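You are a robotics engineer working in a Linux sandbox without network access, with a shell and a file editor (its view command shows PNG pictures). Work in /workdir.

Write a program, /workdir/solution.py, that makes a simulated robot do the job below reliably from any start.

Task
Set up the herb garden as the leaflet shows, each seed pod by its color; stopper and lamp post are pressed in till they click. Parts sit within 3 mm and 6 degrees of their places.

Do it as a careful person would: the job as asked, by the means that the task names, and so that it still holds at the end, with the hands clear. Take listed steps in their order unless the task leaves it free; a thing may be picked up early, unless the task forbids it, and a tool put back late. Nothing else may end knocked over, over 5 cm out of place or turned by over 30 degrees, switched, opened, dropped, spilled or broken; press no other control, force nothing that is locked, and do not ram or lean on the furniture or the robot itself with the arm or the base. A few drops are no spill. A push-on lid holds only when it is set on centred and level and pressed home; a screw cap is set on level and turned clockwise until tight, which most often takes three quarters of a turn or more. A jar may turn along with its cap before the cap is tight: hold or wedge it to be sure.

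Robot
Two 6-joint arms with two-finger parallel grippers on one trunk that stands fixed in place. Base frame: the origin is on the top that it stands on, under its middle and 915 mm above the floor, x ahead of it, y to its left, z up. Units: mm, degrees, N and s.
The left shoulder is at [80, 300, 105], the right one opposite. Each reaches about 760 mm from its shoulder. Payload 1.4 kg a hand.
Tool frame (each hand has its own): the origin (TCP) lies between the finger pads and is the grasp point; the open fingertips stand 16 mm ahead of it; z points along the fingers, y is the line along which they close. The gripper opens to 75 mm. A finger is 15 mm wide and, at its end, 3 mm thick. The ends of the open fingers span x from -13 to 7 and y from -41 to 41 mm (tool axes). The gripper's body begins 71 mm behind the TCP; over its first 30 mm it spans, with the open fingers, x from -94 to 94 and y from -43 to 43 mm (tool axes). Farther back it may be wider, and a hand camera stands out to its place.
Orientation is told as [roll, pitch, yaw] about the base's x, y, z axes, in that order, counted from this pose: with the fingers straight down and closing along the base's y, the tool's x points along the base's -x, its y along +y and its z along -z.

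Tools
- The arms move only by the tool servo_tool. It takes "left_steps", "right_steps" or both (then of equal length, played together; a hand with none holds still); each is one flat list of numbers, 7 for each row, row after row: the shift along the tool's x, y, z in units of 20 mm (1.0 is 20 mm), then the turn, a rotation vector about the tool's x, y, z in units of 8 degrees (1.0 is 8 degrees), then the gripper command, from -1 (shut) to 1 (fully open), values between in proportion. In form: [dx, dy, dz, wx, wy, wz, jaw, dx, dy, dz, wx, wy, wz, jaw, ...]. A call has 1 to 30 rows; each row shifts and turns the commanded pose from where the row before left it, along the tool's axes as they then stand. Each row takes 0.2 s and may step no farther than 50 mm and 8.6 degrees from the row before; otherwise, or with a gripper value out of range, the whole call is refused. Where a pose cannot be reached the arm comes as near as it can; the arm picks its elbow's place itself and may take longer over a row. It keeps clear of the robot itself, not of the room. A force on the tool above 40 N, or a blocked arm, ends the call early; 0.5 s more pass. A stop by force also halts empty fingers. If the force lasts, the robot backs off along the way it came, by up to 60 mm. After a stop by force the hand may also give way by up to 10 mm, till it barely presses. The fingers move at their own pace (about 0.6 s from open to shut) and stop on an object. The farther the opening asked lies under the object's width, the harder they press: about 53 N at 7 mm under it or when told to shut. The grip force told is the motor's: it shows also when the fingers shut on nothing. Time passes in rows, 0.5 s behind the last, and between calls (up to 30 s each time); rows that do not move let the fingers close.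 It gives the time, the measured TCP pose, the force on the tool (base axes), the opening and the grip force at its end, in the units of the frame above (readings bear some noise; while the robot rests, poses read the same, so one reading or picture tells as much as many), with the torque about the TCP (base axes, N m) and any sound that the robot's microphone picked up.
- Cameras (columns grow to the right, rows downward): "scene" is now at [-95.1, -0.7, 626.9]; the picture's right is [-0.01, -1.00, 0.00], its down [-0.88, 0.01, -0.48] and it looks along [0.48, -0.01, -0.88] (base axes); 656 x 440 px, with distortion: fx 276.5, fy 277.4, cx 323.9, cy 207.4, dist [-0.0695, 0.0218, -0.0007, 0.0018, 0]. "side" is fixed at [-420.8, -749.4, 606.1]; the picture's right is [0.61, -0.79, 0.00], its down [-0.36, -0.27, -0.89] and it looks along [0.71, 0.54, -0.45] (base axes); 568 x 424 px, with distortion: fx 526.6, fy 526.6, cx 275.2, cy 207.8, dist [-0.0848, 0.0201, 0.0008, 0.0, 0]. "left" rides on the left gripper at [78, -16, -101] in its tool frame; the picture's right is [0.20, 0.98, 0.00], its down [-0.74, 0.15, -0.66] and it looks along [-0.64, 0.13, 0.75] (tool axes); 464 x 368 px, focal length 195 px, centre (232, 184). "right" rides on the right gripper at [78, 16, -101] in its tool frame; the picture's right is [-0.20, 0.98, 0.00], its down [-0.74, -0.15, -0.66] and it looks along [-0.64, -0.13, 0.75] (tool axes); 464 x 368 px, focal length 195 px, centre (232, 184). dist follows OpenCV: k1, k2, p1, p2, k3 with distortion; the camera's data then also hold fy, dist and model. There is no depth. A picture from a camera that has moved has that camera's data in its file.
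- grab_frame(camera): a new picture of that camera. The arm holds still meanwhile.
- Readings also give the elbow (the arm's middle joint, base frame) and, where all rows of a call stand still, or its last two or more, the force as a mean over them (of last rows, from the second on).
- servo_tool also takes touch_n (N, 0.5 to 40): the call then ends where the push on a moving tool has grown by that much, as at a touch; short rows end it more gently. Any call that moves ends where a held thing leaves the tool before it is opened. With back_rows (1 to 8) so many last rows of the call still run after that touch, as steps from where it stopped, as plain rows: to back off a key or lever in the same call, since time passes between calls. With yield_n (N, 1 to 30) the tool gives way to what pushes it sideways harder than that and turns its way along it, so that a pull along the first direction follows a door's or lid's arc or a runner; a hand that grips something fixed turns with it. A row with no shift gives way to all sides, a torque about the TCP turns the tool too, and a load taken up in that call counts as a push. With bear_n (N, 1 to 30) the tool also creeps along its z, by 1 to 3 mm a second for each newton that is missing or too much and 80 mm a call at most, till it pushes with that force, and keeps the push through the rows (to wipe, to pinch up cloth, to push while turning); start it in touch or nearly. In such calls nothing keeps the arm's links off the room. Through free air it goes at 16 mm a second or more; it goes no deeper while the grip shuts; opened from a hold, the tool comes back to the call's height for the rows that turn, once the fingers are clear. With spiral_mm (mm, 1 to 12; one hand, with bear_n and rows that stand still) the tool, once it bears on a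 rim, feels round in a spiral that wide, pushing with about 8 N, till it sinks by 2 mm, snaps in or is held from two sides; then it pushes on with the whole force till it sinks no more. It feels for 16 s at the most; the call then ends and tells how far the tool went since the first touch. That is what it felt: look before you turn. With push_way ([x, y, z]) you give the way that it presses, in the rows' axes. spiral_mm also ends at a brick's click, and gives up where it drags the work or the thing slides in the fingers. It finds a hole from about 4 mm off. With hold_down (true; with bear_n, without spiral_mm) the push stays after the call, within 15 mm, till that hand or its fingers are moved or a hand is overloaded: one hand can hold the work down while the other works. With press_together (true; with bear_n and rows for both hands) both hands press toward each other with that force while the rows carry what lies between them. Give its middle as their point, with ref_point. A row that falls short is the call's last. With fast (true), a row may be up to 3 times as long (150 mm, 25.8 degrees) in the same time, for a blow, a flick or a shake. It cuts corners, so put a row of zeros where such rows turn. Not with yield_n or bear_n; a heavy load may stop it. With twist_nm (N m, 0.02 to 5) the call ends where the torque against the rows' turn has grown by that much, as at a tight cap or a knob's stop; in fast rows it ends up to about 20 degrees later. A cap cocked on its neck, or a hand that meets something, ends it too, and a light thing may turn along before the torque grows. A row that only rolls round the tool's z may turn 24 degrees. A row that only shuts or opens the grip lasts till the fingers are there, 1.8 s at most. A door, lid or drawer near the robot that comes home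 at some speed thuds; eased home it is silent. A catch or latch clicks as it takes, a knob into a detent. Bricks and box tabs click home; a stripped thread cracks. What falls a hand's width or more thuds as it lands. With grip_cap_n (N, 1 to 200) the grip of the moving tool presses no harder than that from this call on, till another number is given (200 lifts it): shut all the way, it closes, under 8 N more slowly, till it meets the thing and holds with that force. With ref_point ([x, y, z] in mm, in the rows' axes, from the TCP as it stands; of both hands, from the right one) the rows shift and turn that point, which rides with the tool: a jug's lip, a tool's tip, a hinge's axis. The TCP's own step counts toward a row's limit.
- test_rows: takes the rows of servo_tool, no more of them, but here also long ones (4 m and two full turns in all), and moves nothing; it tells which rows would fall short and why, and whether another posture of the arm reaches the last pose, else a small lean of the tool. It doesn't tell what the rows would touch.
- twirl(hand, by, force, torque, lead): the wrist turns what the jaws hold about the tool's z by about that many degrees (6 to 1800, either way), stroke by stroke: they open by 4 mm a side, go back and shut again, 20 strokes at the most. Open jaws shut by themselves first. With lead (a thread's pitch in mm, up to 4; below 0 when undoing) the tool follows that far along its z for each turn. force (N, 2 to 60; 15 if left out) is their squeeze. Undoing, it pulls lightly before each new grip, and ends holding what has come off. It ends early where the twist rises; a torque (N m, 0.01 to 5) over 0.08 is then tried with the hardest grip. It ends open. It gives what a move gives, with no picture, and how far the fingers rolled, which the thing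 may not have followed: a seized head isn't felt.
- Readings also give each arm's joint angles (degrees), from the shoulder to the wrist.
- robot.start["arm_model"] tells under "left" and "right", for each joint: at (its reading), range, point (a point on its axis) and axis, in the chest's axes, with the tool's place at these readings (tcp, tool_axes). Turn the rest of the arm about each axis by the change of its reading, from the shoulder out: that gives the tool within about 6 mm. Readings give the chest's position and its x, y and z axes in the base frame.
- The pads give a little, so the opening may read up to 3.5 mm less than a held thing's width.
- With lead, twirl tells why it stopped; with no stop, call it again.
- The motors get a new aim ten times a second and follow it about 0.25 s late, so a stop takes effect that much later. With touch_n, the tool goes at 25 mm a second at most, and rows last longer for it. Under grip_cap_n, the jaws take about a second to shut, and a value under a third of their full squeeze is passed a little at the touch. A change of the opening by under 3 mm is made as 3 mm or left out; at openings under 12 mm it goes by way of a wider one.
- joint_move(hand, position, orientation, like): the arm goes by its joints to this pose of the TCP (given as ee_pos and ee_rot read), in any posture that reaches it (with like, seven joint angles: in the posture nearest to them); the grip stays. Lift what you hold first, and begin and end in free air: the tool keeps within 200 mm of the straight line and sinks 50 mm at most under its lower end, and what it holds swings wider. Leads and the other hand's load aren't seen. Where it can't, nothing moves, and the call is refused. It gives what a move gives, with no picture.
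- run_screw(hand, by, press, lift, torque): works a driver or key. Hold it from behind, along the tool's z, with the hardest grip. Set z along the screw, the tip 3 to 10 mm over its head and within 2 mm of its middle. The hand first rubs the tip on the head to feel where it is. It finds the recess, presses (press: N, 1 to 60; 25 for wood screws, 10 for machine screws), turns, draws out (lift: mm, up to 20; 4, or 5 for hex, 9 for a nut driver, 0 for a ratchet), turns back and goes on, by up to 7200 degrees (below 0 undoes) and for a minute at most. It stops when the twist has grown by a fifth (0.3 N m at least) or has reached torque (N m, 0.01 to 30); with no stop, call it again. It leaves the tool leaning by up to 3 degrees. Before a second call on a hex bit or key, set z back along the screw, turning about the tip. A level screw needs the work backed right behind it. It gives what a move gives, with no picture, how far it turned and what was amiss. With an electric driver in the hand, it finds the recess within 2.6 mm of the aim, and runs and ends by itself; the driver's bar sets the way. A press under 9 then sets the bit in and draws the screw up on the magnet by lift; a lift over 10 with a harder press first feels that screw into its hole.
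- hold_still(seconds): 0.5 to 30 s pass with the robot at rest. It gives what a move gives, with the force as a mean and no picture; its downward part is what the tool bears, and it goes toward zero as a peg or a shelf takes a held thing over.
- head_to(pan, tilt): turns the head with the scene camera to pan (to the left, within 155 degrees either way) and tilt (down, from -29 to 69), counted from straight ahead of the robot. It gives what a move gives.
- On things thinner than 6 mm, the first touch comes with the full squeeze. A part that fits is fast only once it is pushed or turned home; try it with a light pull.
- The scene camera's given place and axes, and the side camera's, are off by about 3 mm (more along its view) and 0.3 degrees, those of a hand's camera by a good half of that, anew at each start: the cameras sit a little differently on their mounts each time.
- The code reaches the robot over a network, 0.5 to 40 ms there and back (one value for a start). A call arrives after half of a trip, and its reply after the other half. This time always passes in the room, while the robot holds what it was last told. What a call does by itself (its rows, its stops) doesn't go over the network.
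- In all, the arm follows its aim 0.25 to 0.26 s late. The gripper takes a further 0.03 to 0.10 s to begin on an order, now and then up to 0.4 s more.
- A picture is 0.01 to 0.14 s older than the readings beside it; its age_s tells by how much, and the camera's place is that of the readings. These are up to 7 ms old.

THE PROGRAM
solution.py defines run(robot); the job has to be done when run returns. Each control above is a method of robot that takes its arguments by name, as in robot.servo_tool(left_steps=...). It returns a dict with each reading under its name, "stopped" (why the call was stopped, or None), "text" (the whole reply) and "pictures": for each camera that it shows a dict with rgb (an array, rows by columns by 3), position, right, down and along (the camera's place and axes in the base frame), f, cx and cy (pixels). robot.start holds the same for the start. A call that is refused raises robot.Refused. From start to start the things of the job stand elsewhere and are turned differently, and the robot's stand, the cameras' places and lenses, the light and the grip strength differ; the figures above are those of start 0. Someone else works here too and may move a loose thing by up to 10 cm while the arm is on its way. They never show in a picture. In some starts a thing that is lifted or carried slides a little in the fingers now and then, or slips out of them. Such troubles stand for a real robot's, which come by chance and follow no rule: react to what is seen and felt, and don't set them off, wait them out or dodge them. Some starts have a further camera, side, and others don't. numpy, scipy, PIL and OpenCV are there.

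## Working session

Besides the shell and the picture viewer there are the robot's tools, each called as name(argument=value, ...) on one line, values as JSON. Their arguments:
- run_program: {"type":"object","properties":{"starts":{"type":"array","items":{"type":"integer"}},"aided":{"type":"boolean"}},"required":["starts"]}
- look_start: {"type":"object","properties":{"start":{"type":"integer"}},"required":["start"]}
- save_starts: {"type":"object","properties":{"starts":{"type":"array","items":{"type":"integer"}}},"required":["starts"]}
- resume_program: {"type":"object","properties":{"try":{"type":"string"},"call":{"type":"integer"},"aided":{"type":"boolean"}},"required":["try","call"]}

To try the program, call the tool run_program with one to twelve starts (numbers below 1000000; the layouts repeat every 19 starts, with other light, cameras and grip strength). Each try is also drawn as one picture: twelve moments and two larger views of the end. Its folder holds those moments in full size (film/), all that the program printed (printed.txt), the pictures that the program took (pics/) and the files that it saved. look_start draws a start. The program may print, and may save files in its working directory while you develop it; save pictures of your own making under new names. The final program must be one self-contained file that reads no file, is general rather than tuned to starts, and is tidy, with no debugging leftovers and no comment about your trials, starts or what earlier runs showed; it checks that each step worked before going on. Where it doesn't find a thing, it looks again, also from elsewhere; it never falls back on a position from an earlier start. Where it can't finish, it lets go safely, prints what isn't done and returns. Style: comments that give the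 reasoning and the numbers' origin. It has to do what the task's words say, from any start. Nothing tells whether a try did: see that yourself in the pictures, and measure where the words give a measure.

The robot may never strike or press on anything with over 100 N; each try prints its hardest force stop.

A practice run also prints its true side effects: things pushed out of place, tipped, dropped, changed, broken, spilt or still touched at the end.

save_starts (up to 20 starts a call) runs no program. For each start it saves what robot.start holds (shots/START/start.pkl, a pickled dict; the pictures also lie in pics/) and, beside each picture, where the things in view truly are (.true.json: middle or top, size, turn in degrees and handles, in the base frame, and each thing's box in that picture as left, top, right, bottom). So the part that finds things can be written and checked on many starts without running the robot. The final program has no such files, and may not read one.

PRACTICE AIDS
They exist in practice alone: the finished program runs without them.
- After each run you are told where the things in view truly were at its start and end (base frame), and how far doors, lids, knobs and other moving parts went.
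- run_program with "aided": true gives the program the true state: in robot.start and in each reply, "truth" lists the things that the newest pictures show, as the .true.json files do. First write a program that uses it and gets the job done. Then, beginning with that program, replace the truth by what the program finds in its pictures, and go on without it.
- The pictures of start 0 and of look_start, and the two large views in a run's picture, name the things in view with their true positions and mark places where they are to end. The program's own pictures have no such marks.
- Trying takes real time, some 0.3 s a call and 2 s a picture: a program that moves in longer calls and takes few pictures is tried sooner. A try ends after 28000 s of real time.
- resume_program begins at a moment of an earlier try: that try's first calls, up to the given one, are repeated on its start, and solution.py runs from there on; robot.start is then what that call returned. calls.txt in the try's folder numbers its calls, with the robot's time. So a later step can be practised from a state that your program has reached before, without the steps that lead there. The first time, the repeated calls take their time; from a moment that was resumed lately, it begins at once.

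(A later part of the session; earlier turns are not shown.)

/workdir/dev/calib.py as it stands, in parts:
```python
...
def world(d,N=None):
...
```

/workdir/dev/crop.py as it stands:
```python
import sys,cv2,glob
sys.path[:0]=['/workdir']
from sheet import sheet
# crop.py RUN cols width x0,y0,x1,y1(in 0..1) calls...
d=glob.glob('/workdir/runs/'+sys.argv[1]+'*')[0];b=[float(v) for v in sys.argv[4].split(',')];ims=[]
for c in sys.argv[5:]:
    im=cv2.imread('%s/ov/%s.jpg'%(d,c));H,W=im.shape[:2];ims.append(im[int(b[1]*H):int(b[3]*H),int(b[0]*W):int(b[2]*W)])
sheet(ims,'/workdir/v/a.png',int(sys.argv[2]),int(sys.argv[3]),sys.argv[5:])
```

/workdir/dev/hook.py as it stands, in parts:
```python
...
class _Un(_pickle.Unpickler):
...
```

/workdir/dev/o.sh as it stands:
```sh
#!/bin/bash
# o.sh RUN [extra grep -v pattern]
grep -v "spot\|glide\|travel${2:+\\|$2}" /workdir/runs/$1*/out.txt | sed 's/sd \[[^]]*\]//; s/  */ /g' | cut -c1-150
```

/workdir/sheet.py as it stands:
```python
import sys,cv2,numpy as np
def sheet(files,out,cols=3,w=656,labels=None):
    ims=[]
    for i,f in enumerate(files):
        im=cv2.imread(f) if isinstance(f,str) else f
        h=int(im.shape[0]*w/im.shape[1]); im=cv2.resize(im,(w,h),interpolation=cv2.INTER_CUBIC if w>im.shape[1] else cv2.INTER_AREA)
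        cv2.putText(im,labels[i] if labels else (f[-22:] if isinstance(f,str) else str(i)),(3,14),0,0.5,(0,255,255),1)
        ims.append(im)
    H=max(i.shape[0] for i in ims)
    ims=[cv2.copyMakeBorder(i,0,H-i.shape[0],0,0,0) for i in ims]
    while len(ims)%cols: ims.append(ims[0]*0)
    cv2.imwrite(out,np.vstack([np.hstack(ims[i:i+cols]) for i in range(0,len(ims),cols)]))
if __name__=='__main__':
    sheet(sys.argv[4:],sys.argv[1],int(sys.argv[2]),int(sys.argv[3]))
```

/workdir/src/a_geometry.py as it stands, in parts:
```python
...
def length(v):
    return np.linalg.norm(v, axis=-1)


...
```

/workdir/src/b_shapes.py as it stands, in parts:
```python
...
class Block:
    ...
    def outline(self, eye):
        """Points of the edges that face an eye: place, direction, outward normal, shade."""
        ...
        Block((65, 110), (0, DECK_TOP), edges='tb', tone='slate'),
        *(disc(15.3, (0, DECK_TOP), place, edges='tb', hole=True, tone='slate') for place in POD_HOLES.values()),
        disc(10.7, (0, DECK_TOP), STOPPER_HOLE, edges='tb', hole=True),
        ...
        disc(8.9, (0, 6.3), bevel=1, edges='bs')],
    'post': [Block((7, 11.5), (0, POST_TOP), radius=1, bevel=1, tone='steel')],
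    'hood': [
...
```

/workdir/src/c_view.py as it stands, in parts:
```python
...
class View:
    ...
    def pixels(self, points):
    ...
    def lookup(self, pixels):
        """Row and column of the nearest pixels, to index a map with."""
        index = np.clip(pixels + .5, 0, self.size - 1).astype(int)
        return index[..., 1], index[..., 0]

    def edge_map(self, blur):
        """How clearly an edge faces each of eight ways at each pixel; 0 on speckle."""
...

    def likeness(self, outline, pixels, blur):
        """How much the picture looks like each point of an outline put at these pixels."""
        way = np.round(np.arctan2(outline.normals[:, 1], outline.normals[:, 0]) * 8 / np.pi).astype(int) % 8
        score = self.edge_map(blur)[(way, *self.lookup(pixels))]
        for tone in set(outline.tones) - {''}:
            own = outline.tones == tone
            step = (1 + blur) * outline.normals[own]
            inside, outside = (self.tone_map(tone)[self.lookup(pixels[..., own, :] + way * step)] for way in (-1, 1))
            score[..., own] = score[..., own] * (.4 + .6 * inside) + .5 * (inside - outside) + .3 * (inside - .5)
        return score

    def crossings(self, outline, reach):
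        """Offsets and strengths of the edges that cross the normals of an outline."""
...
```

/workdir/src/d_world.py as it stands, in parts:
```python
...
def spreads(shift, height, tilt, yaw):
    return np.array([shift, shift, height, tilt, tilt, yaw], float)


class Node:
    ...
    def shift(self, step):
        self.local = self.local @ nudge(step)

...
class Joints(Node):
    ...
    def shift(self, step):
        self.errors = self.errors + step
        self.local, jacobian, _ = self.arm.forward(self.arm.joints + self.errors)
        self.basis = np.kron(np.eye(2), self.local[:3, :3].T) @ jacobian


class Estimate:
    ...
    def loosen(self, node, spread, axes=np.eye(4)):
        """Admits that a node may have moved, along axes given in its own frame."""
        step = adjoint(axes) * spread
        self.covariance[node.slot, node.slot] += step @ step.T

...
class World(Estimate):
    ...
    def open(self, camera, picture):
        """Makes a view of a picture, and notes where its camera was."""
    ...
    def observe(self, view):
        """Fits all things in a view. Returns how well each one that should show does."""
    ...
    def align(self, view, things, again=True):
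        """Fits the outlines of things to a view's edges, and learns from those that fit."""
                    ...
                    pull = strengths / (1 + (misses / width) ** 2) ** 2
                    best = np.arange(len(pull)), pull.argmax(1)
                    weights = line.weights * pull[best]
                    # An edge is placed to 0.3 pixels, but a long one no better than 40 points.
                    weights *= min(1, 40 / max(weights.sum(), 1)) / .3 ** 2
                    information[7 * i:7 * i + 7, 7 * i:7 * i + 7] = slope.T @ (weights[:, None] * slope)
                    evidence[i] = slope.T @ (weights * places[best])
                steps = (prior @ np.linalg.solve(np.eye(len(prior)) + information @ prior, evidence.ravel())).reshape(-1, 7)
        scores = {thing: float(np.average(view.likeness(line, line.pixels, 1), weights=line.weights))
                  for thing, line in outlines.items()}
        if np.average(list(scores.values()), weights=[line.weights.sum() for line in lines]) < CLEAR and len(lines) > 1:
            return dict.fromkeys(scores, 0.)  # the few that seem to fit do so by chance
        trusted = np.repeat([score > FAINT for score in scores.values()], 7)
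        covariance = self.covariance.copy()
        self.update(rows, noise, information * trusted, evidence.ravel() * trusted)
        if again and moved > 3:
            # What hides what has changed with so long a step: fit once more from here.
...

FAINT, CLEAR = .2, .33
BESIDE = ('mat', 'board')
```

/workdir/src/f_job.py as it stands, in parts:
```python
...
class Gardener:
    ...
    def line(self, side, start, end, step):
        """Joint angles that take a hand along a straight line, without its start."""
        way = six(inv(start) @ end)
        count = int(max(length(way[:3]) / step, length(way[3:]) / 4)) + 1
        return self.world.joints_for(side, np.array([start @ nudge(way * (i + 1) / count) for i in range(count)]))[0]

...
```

```bash
cd /workdir && dev/o.sh 020 'look\|in hand\|hover\|down\|width' | cut -c1-90 | awk '/== post/{p=1} p||/seen|IN|BLOCK|==/' | head -75; grep -A30 "== post" runs/020*/out.txt | grep "look\|travel\|in hand\|width" | sed 's/dome [-0-9.]* *//g' | cut -c1-150
```

```text
== dome purple pod
 seen [-0.1 1.2 8.7 -0. 0.8 0. ] [4.8 7.8 2.8]
 IN [-1.1 -0.7 -0.9 -0.2 0.1 0. ] [4.9 7.8 1.9]
 seen [ 1.1 0.5 -1. 0.1 -0.3 0. ] [0.2 0.6 1.9]
== dome blue pod
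 seen [ 0.4 1.1 14.1 0.2 0.3 -0. ] [4.7 5.2 2. ]
 IN [-0.5 0.9 0.2 0.1 0.3 -0. ] [4.2 4.9 1.7]
 seen [-0.3 0.7 -0.3 -0. -0.3 -0. ] [4.2 5.4 2.7]
== dome green pod
 seen [-0.9 0.5 12.9 0.1 0.2 -0. ] [4.2 8. 3. ]
 IN [ 0.6 -0.2 0.5 -0. 0.2 0. ] [4.2 8.7 2.8]
 seen [ 0.7 -0.2 0.3 -0.1 -0. -0. ] [4.5 8. 3.7]
== dome red pod
 seen [ 0.8 1.1 12.4 0.2 0.5 -0. ] [3.3 5.7 2.5]
 IN [-0.1 0.4 0.2 0.6 0.1 -0. ] [2.9 5.8 2.2]
 seen [ 0. 0.3 0.2 -0. -0.2 -0. ] [3.8 5.1 3.3]
== dome yellow pod
 seen [ 0.4 1.1 14. -0.2 -0.1 -0. ] [4.1 3.8 1.8]
 IN [ 0.3 -0.3 1.8 0.1 0.3 -0. ] [-0.6 -0. 2.1]
 seen [ 0.3 0.1 -0.4 -0. 0.1 0. ] [3.4 3.7 2.7]
== post tank
 plan cost 3.0 lean 40 turn 0 spin 0
 seen [-3.2 3. 44.7 3.6 5. -0.7] [ 0. -0.6 1.4]
 touch [-0.3 -0.4 41.9 3.1 4.9 -0.6] [-3.7 2.9 -3.9]
 slid [ 17.4 -20.4 43.8 0.5 3. 0.4] [-5.2 5. -6. ]
 sunk [ 17.6 -24.1 42.5 -3.8 -2.5 0.5] [ 5.1 -4.3 4. ]
 BLOCKED [ 17.6 -24. 42.5 -3.8 -2.4 0.7] [ 5.1 -4.3 4. ]
 seen [-1.4 2.7 46.6 3.2 4.7 -0.7] [0.1 0.6 1.5]
 touch [-2.5 2.7 34.3 3.9 5.8 -0.1] [-1.9 2.5 -2. ]
 slid [ 23.3 -22.9 42.9 0.4 2.3 0. ] [-0.5 -0.1 -0.3]
 sunk [ 18.4 -25.9 42.4 -4. -2.6 0.6] [ 4.8 -3.9 4.5]
 BLOCKED [ 18.7 -25.9 42.6 -4. -2.5 0.6] [ 4.8 -3.9 4.5]
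 seen [-1.3 4.8 40.3 3.9 5.4 -0.7] [-1.2 0.6 -0.3]
 touch [ 0.7 1.5 39.4 3.6 5.2 -0.5] [-5. 5.6 -6.9]
 slid [ 17.4 -19.3 39.8 0.8 3.1 0.3] [-4.6 4.8 -5.2]
 sunk [ 19.8 -26.1 43.4 -4. -2.9 0.5] [ 4.8 -3.9 4.4]
 BLOCKED [ 20.1 -26.4 43.6 -4. -2.9 0.6] [ 4.8 -3.9 4.4]
 seen [-2.2 2.8 42.2 3.7 5.1 -0.9] [ 0.1 -0.3 1.2]
 touch [-1.1 0.9 36.5 3.8 5.4 -0.7] [ 0. -0.3 2.2]
 slid [ 17.8 -20.4 41.2 0.8 3. 0.2] [-5.6 5. -6.6]
 sunk [ 20.9 -26.3 43.3 -4.4 -2.9 0.6] [ 5.1 -4. 4.4]
 BLOCKED [ 21.3 -26.7 43.6 -4.4 -2.8 0.7] [ 5.1 -4. 4.4]
 seen [-4.6 5.8 39.6 4. 5.7 -0.9] [0.1 0.4 1.4]
 touch [-5. 4.2 33.6 4.4 6.4 -0.5] [-1.9 2.1 -2.4]
 slid [ 29.1 -30.9 40.3 -0.5 1.8 0.1] [-5.2 5.2 -5.8]
 sunk [ 19.3 -25.6 43.2 -4.3 -2.8 0.5] [ 4.4 -3.5 3.3]
 BLOCKED [ 19.6 -25.9 43.4 -4.3 -2.8 0.4] [ 4.4 -3.5 3.3]
 seen [ 1.3 2.3 45.4 3.3 4.4 -1.2] [-1.6 1.1 -0.9]
 touch [-6.2 8.9 33. 4.9 6.3 -0.8] [ 2. -2.3 9.5]
 slid [ 3.9 -3.7 33. 3.4 5.4 0.3] [-6.6 6.5 -5.5]
 sunk [ 18.6 -25. 40. -4. -2.4 0.9] [ 4.7 -4.1 4.1]
 BLOCKED [ 18.5 -25.1 40.1 -4. -2.4 0.9] [ 4.7 -4.1 4.1]
Traceback (most recent call last):
 File "solution.py", line 1362, in run
 BASE = int(RESUME.split('_')[-1][:-4]); g = _Un(open(RESUME, 'rb')).load(); g.work()
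 ~~~~~~^^
 File "solution.py", line 1286, in work
 self.place(step, part, spin)
 ~~~~~~~~~~^^^^^^^^^^^^^^^^^^
 File "solution.py", line 1238, in place
 raise Trouble('it does not go in')
<run_path>.Trouble: it does not go in

   travel right [ 290.  -299.9  300. ] room 18 at 300 [-0.4 -1.9 -3.6  0.1 -0.7  0.1] 
   travel left [374.9 470.  266.3] room 18 at 304 [ 1.3  1.4  2.  -0.  -0.2  0. ] 
   look 444 left 
   look 446 left post 0.38
   width 23.4
   look 450 left post 0.23
   in hand [-1.  -0.5 -1.6 -0.1  0.8  0.1] [2.4 1.5 1.3 0.2 0.4 1.8]
   look 452 left post 0.28
   travel left [408.2  53.9 273.4] room 18 at 273 [ 2.9 -0.3 -0.3  3.  -3.5 -0.3] 
   look 454 left post 0.40
   look 455 scene tank 0.41 green 0.43 red 0.38 yellow 0.36 purple 0.35 post 0.13
   look 458 left post 0.35
   look 463 left post 0.52
   look 467 left post 0.40
```

```bash
cd /workdir && python dev/crop.py 020 3 560 0,0,1,1 444 450 452 458 463 455
```

```text
(no output)
```

View /workdir/v/a.png

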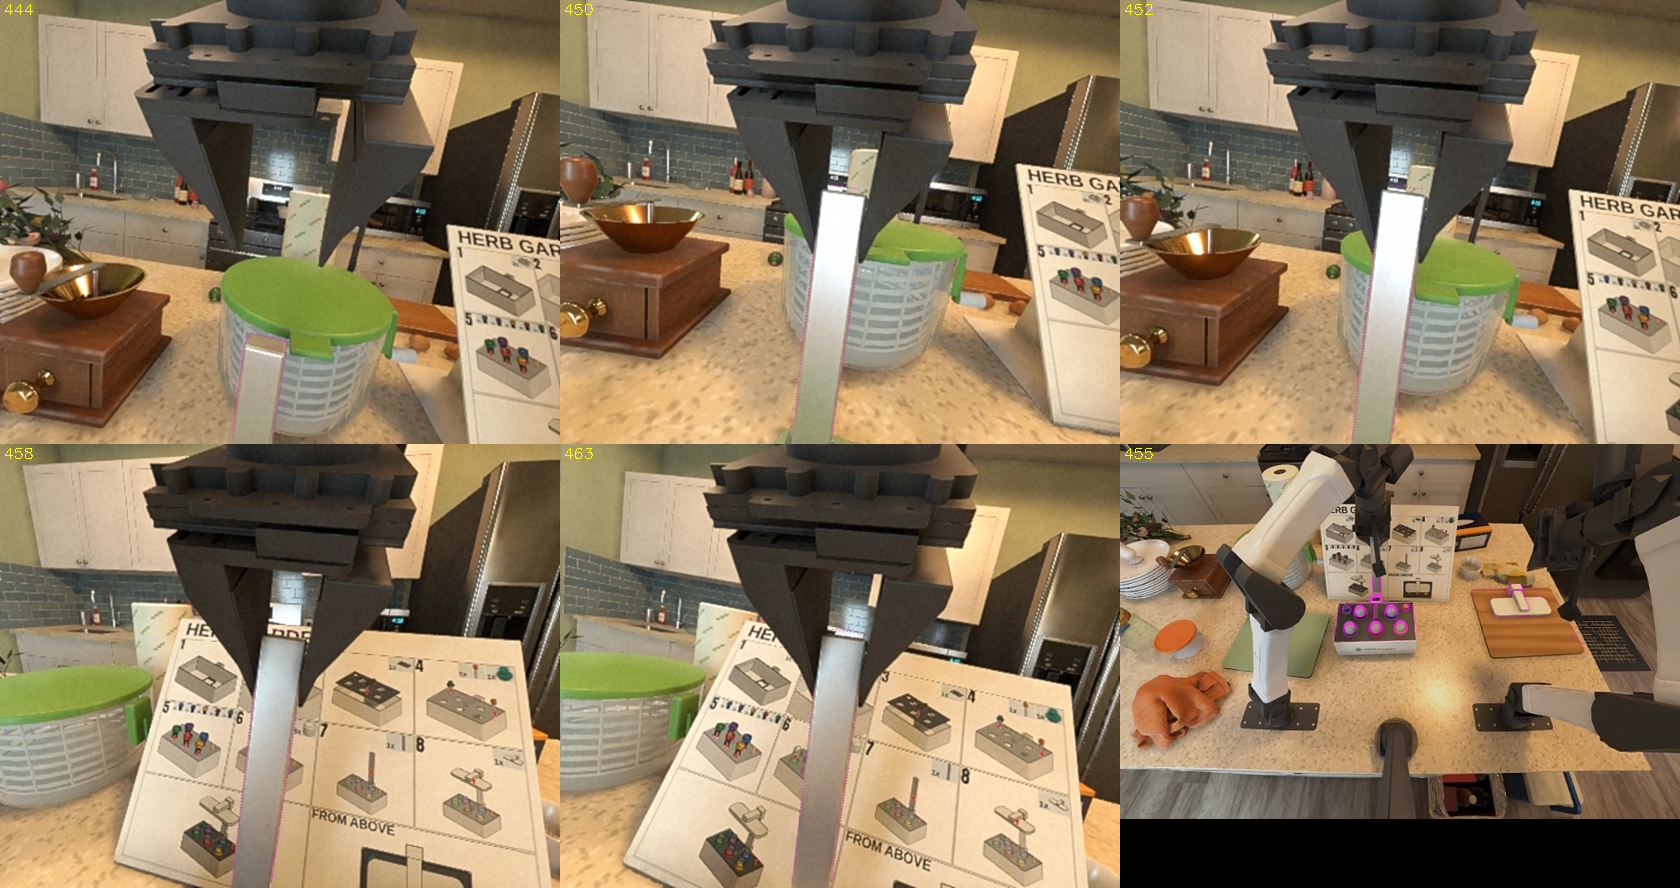

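```bash
cd /workdir && cat > dev/lk.py <<'E'
# loads today's sources and the dumped looks
import sys,glob,pickle,types,re,numpy as np,cv2
def module():
    src=''.join(open(f).read() for f in sorted(glob.glob('/workdir/src/[a-z]_*.py')))+open('/workdir/dev/hook.py').read()
    m=types.ModuleType('<run_path>'); sys.modules['<run_path>']=m; exec(compile(src,'src','exec'),m.__dict__); m.REC=None; m._out=sys.stdout
    return m
m=module()
def files(run): return sorted(glob.glob('/workdir/runs/%s*/lk/*.pkl'%run),key=lambda f:(f.split('/')[3],int(f.split('/')[-1][:-4])))
def load(f):
    if ':' in f: r,c=f.split(':'); f=glob.glob('/workdir/runs/%s*/lk/%s.pkl'%(r,c))[0]
    with open(f,'rb') as h:
        g=m._Un(h).load(); cam,pic,truth=pickle.load(h)
    return g,cam,pic,truth
def overlay(g,v,k=3):
    im=cv2.resize(v.rgb[:,:,::-1],None,fx=k,fy=k,interpolation=cv2.INTER_CUBIC)
    for t in g.world.known:
        for u in g.world.outline(v,t).pixels: cv2.circle(im,tuple(np.round(((u+.5)*k-.5)*16).astype(int)),14,(255,0,255),-1,cv2.LINE_AA,4)
    return im if v.name=='scene' else im[::-1,::-1].copy()
E
cat > dev/sc.py <<'E'
from lk import *
import collections
def metrics(w,v,t):
    l=w.outline(v,t)
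    if l.weights.sum()<max(5,l.whole/10): return None
    a=np.average(v.likeness(l,l.pixels,1),weights=l.weights)
    l.tones=l.tones[:]; l.tones[:]=''
    b=np.average(v.likeness(l,l.pixels,1),weights=l.weights)
    p,s=v.crossings(l,4)
    s=s/(1-s+1e-9)*.05   # raw rise
    c=np.average((s/(1+(p/1.)**4)).max(1)/(s.max(1)+.015),weights=l.weights)
    s2=s/(s+.03)
    d=np.average((s2/(1+(p/.8)**4)).max(1),weights=l.weights)
    return a,b,c,d,l.weights.sum()
rng=np.random.default_rng(0);T=collections.defaultdict(list);F=collections.defaultdict(list)
m.FAINT=m.CLEAR=-9
for run in sys.argv[1:]:
  for f in files(run)[::2]:
    g,cam,pic,_=load(f);w=g.world;v=w.open(cam,pic);w.observe(v)
    for t in w.known:
        if m.length(t.place-v.camera.place)>330 and cam!='scene': continue
        r=metrics(w,v,t)
        if r is None: continue
        n=t.name.split()[-1];T[n].append(r)
        if rng.random()<.35:
            keep=[x.local for x in w.nodes],w.covariance.copy(),[getattr(x,'errors',0) for x in w.nodes]
            a=rng.random()*6.28;t.shift(np.array([np.cos(a),np.sin(a),0,0,0,0])*rng.uniform(15,45)); w.loosen(t,m.spreads(2,1,.5,2)); w.align(v,[t],again=False)
            r=metrics(w,v,t)
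            if r: F[n].append(r)
            for x,l,e in zip(w.nodes,keep[0],keep[2]): x.local=l;x.errors=e
            w.covariance=keep[1]
np.set_printoptions(precision=2)
for n in T:
    print(n,len(T[n]),len(F[n]))
    print('  true 5/50',np.percentile(T[n],5,axis=0),np.median(T[n],0))
    if F[n]: print('  false 50/95',np.median(F[n],0),np.percentile(F[n],95,axis=0))
E
sed -i "s/disc(15.3, (0, DECK_TOP), place, edges='tb'/disc(15.3, (0, DECK_TOP), place, edges='Tb'/" src/b_shapes.py; cd dev && time python sc.py 019 020
```

```text
stopper 33 6
  true 5/50 [-0.03  0.06  0.22  0.16  6.79] [ 0.61  0.55  0.78  0.68 17.77]
  false 50/95 [-0.05  0.02  0.32  0.26 18.02] [ 0.15  0.21  0.44  0.4  26.06]
post 11 3
  true 5/50 [ 0.18  0.45  0.49  0.57 58.86] [  0.44   0.53   0.74   0.68 109.87]
  false 50/95 [  0.27   0.26   0.43   0.37 114.77] [  0.34   0.27   0.58   0.51 139.21]
tank 36 9
  true 5/50 [ 0.28  0.53  0.39  0.29 68.05] [ 0.43  0.61  0.62  0.55 98.66]
  false 50/95 [ 0.22  0.28  0.38  0.32 98.85] [  0.51   0.5    0.55   0.52 107.94]
deck 35 12
  true 5/50 [ 0.1   0.23  0.38  0.36 46.07] [ 0.25  0.43  0.52  0.46 85.18]
  false 50/95 [  0.05   0.14   0.25   0.21 176.54] [  0.17   0.23   0.42   0.37 300.51]
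dipstick 22 4
  true 5/50 [ 0.38  0.66  0.34  0.28 14.42] [ 0.7   0.72  0.82  0.75 24.22]
  false 50/95 [-0.14  0.    0.19  0.16 21.48] [-0.07  0.2   0.42  0.38 29.62]
board 23 7
  true 5/50 [ 0.55  0.59  0.78  0.72 38.29] [ 0.98  0.65  0.86  0.8  54.  ]
  false 50/95 [ 0.34  0.46  0.48  0.49 51.  ] [ 0.55  0.59  0.76  0.68 61.64]
hood 23 11
  true 5/50 [ 0.36  0.61  0.79  0.72 39.78] [ 0.72  0.68  0.86  0.8  64.54]
  false 50/95 [ 0.25  0.35  0.49  0.37 55.19] [  0.91   0.67   0.79   0.77 106.46]
dome 122 34
  true 5/50 [0.23 0.35 0.64 0.54 5.99] [ 0.81  0.61  0.83  0.75 29.48]
  false 50/95 [-0.02  0.08  0.32  0.26 29.84] [ 0.75  0.54  0.61  0.49 53.11]
pod 153 48
  true 5/50 [ 0.31  0.39  0.49  0.43 20.1 ] [ 0.62  0.68  0.76  0.71 80.68]
  false 50/95 [-0.01  0.06  0.3   0.24 68.9 ] [  0.22   0.31   0.43   0.41 111.2 ]
real	0m27.039s
user	0m48.793s
sys	0m0.403s
```

```bash
cd /workdir && grep "## call" runs/020*/out.txt | tail -2; python - <<'E'
s=open('src/c_view.py').read()
s=s.replace('''    def likeness(self, outline, pixels, blur):
        """How much the picture looks like each point of an outline put at these pixels."""
        way = np.round(np.arctan2(outline.normals[:, 1], outline.normals[:, 0]) * 8 / np.pi).astype(int) % 8
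        score = self.edge_map(blur)[(way, *self.lookup(pixels))]
''','''    def edginess(self, outline, pixels, blur):
        """How clearly an edge runs along an outline at each of these pixels."""
        way = np.round(np.arctan2(outline.normals[:, 1], outline.normals[:, 0]) * 8 / np.pi).astype(int) % 8
        return self.edge_map(blur)[(way, *self.lookup(pixels))]

    def likeness(self, outline, pixels, blur):
        """How much the picture looks like an outline at these pixels, in edges and colour."""
        score = self.edginess(outline, pixels, blur)
''')
open('src/c_view.py','w').write(s)
s=open('src/d_world.py').read()
s=s.replace("view.likeness(line, line.pixels, 1), weights","view.edginess(line, line.pixels, 1), weights")
s=s.replace("FAINT, CLEAR = .2, .33","FAINT, CLEAR = .25, .35")
open('src/d_world.py','w').write(s)
s=open('src/b_shapes.py').read()
s=s.replace("bevel=1, tone='steel')]","bevel=1)]")
open('src/b_shapes.py','w').write(s)
E
cat > dev/see.py <<'E'
# see.py cols width RUN:CALL... : observe again with today's code
from lk import *
sys.path.insert(0,'/workdir');from sheet import sheet
ims=[]
for f in sys.argv[3:]:
    g,cam,pic,_=load(f);w=g.world;v=w.open(cam,pic);sc=w.observe(v)
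    print(f,' '.join('%s %.2f'%(t.name.split()[0],s) for t,s in sc.items()));ims.append(overlay(g,v))
sheet(ims,'/workdir/v/a.png',int(sys.argv[1]),int(sys.argv[2]),sys.argv[3:])
E
cd dev; python see.py 2 600 019:197 019:200 019:206 019:210; python - <<'E'
from lk import *
g=load('019:197')[0]
for a in g.arms.values(): print(a.limits, a.pivots, a.axes)
E
```

```text
## call 416 t 244
## call 441 t 309
019:197 tank 0.64 deck 0.59 dipstick 0.74 stopper 0.69 post 0.31 purple 0.63
019:200 tank 0.65 deck 0.59 dipstick 0.75 stopper 0.71 post 0.33 purple 0.64
019:206 tank 0.41 deck 0.45 dipstick 0.74 purple 0.66 post 0.27
019:210 tank 0.66 deck 0.55 dipstick 0.67 stopper 0.66 purple 0.66 post 0.28
[[-148.  -88.    2.  -88.    2. -118.]
 [ 173.  118.  175.   88.  178.  118.]] [[ 60.  300.1  64. ]
 [ 80.  299.9 104.9]
 [192.4 298.9 343.8]
 [444.5 296.8 354. ]
 [483.1 296.5 279.5]
 [443.2 296.4 244.7]] [[ 0.  0. -1.]
 [ 0.  1.  0.]
 [ 0.  1.  0.]
 [ 0.  1.  0.]
 [ 1. -0. -0.]
 [ 0.  0.  1.]]
[[-148.  -88.    2.  -88.    2. -118.]
 [ 173.  118.  175.   88.  178.  118.]] [[  60.  -299.9   64. ]
 [  69.3 -317.6  104.9]
 [ 115.6 -406.4  349.2]
 [ 232.1 -630.   357.4]
 [ 250.3 -665.   283.4]
 [ 231.8 -630.1  248.1]] [[ 0.   0.   1. ]
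 [ 0.9  0.5  0. ]
 [ 0.9  0.5  0. ]
 [ 0.9  0.5  0. ]
 [-0.5  0.9  0. ]
 [-0.  -0.  -1. ]]
```

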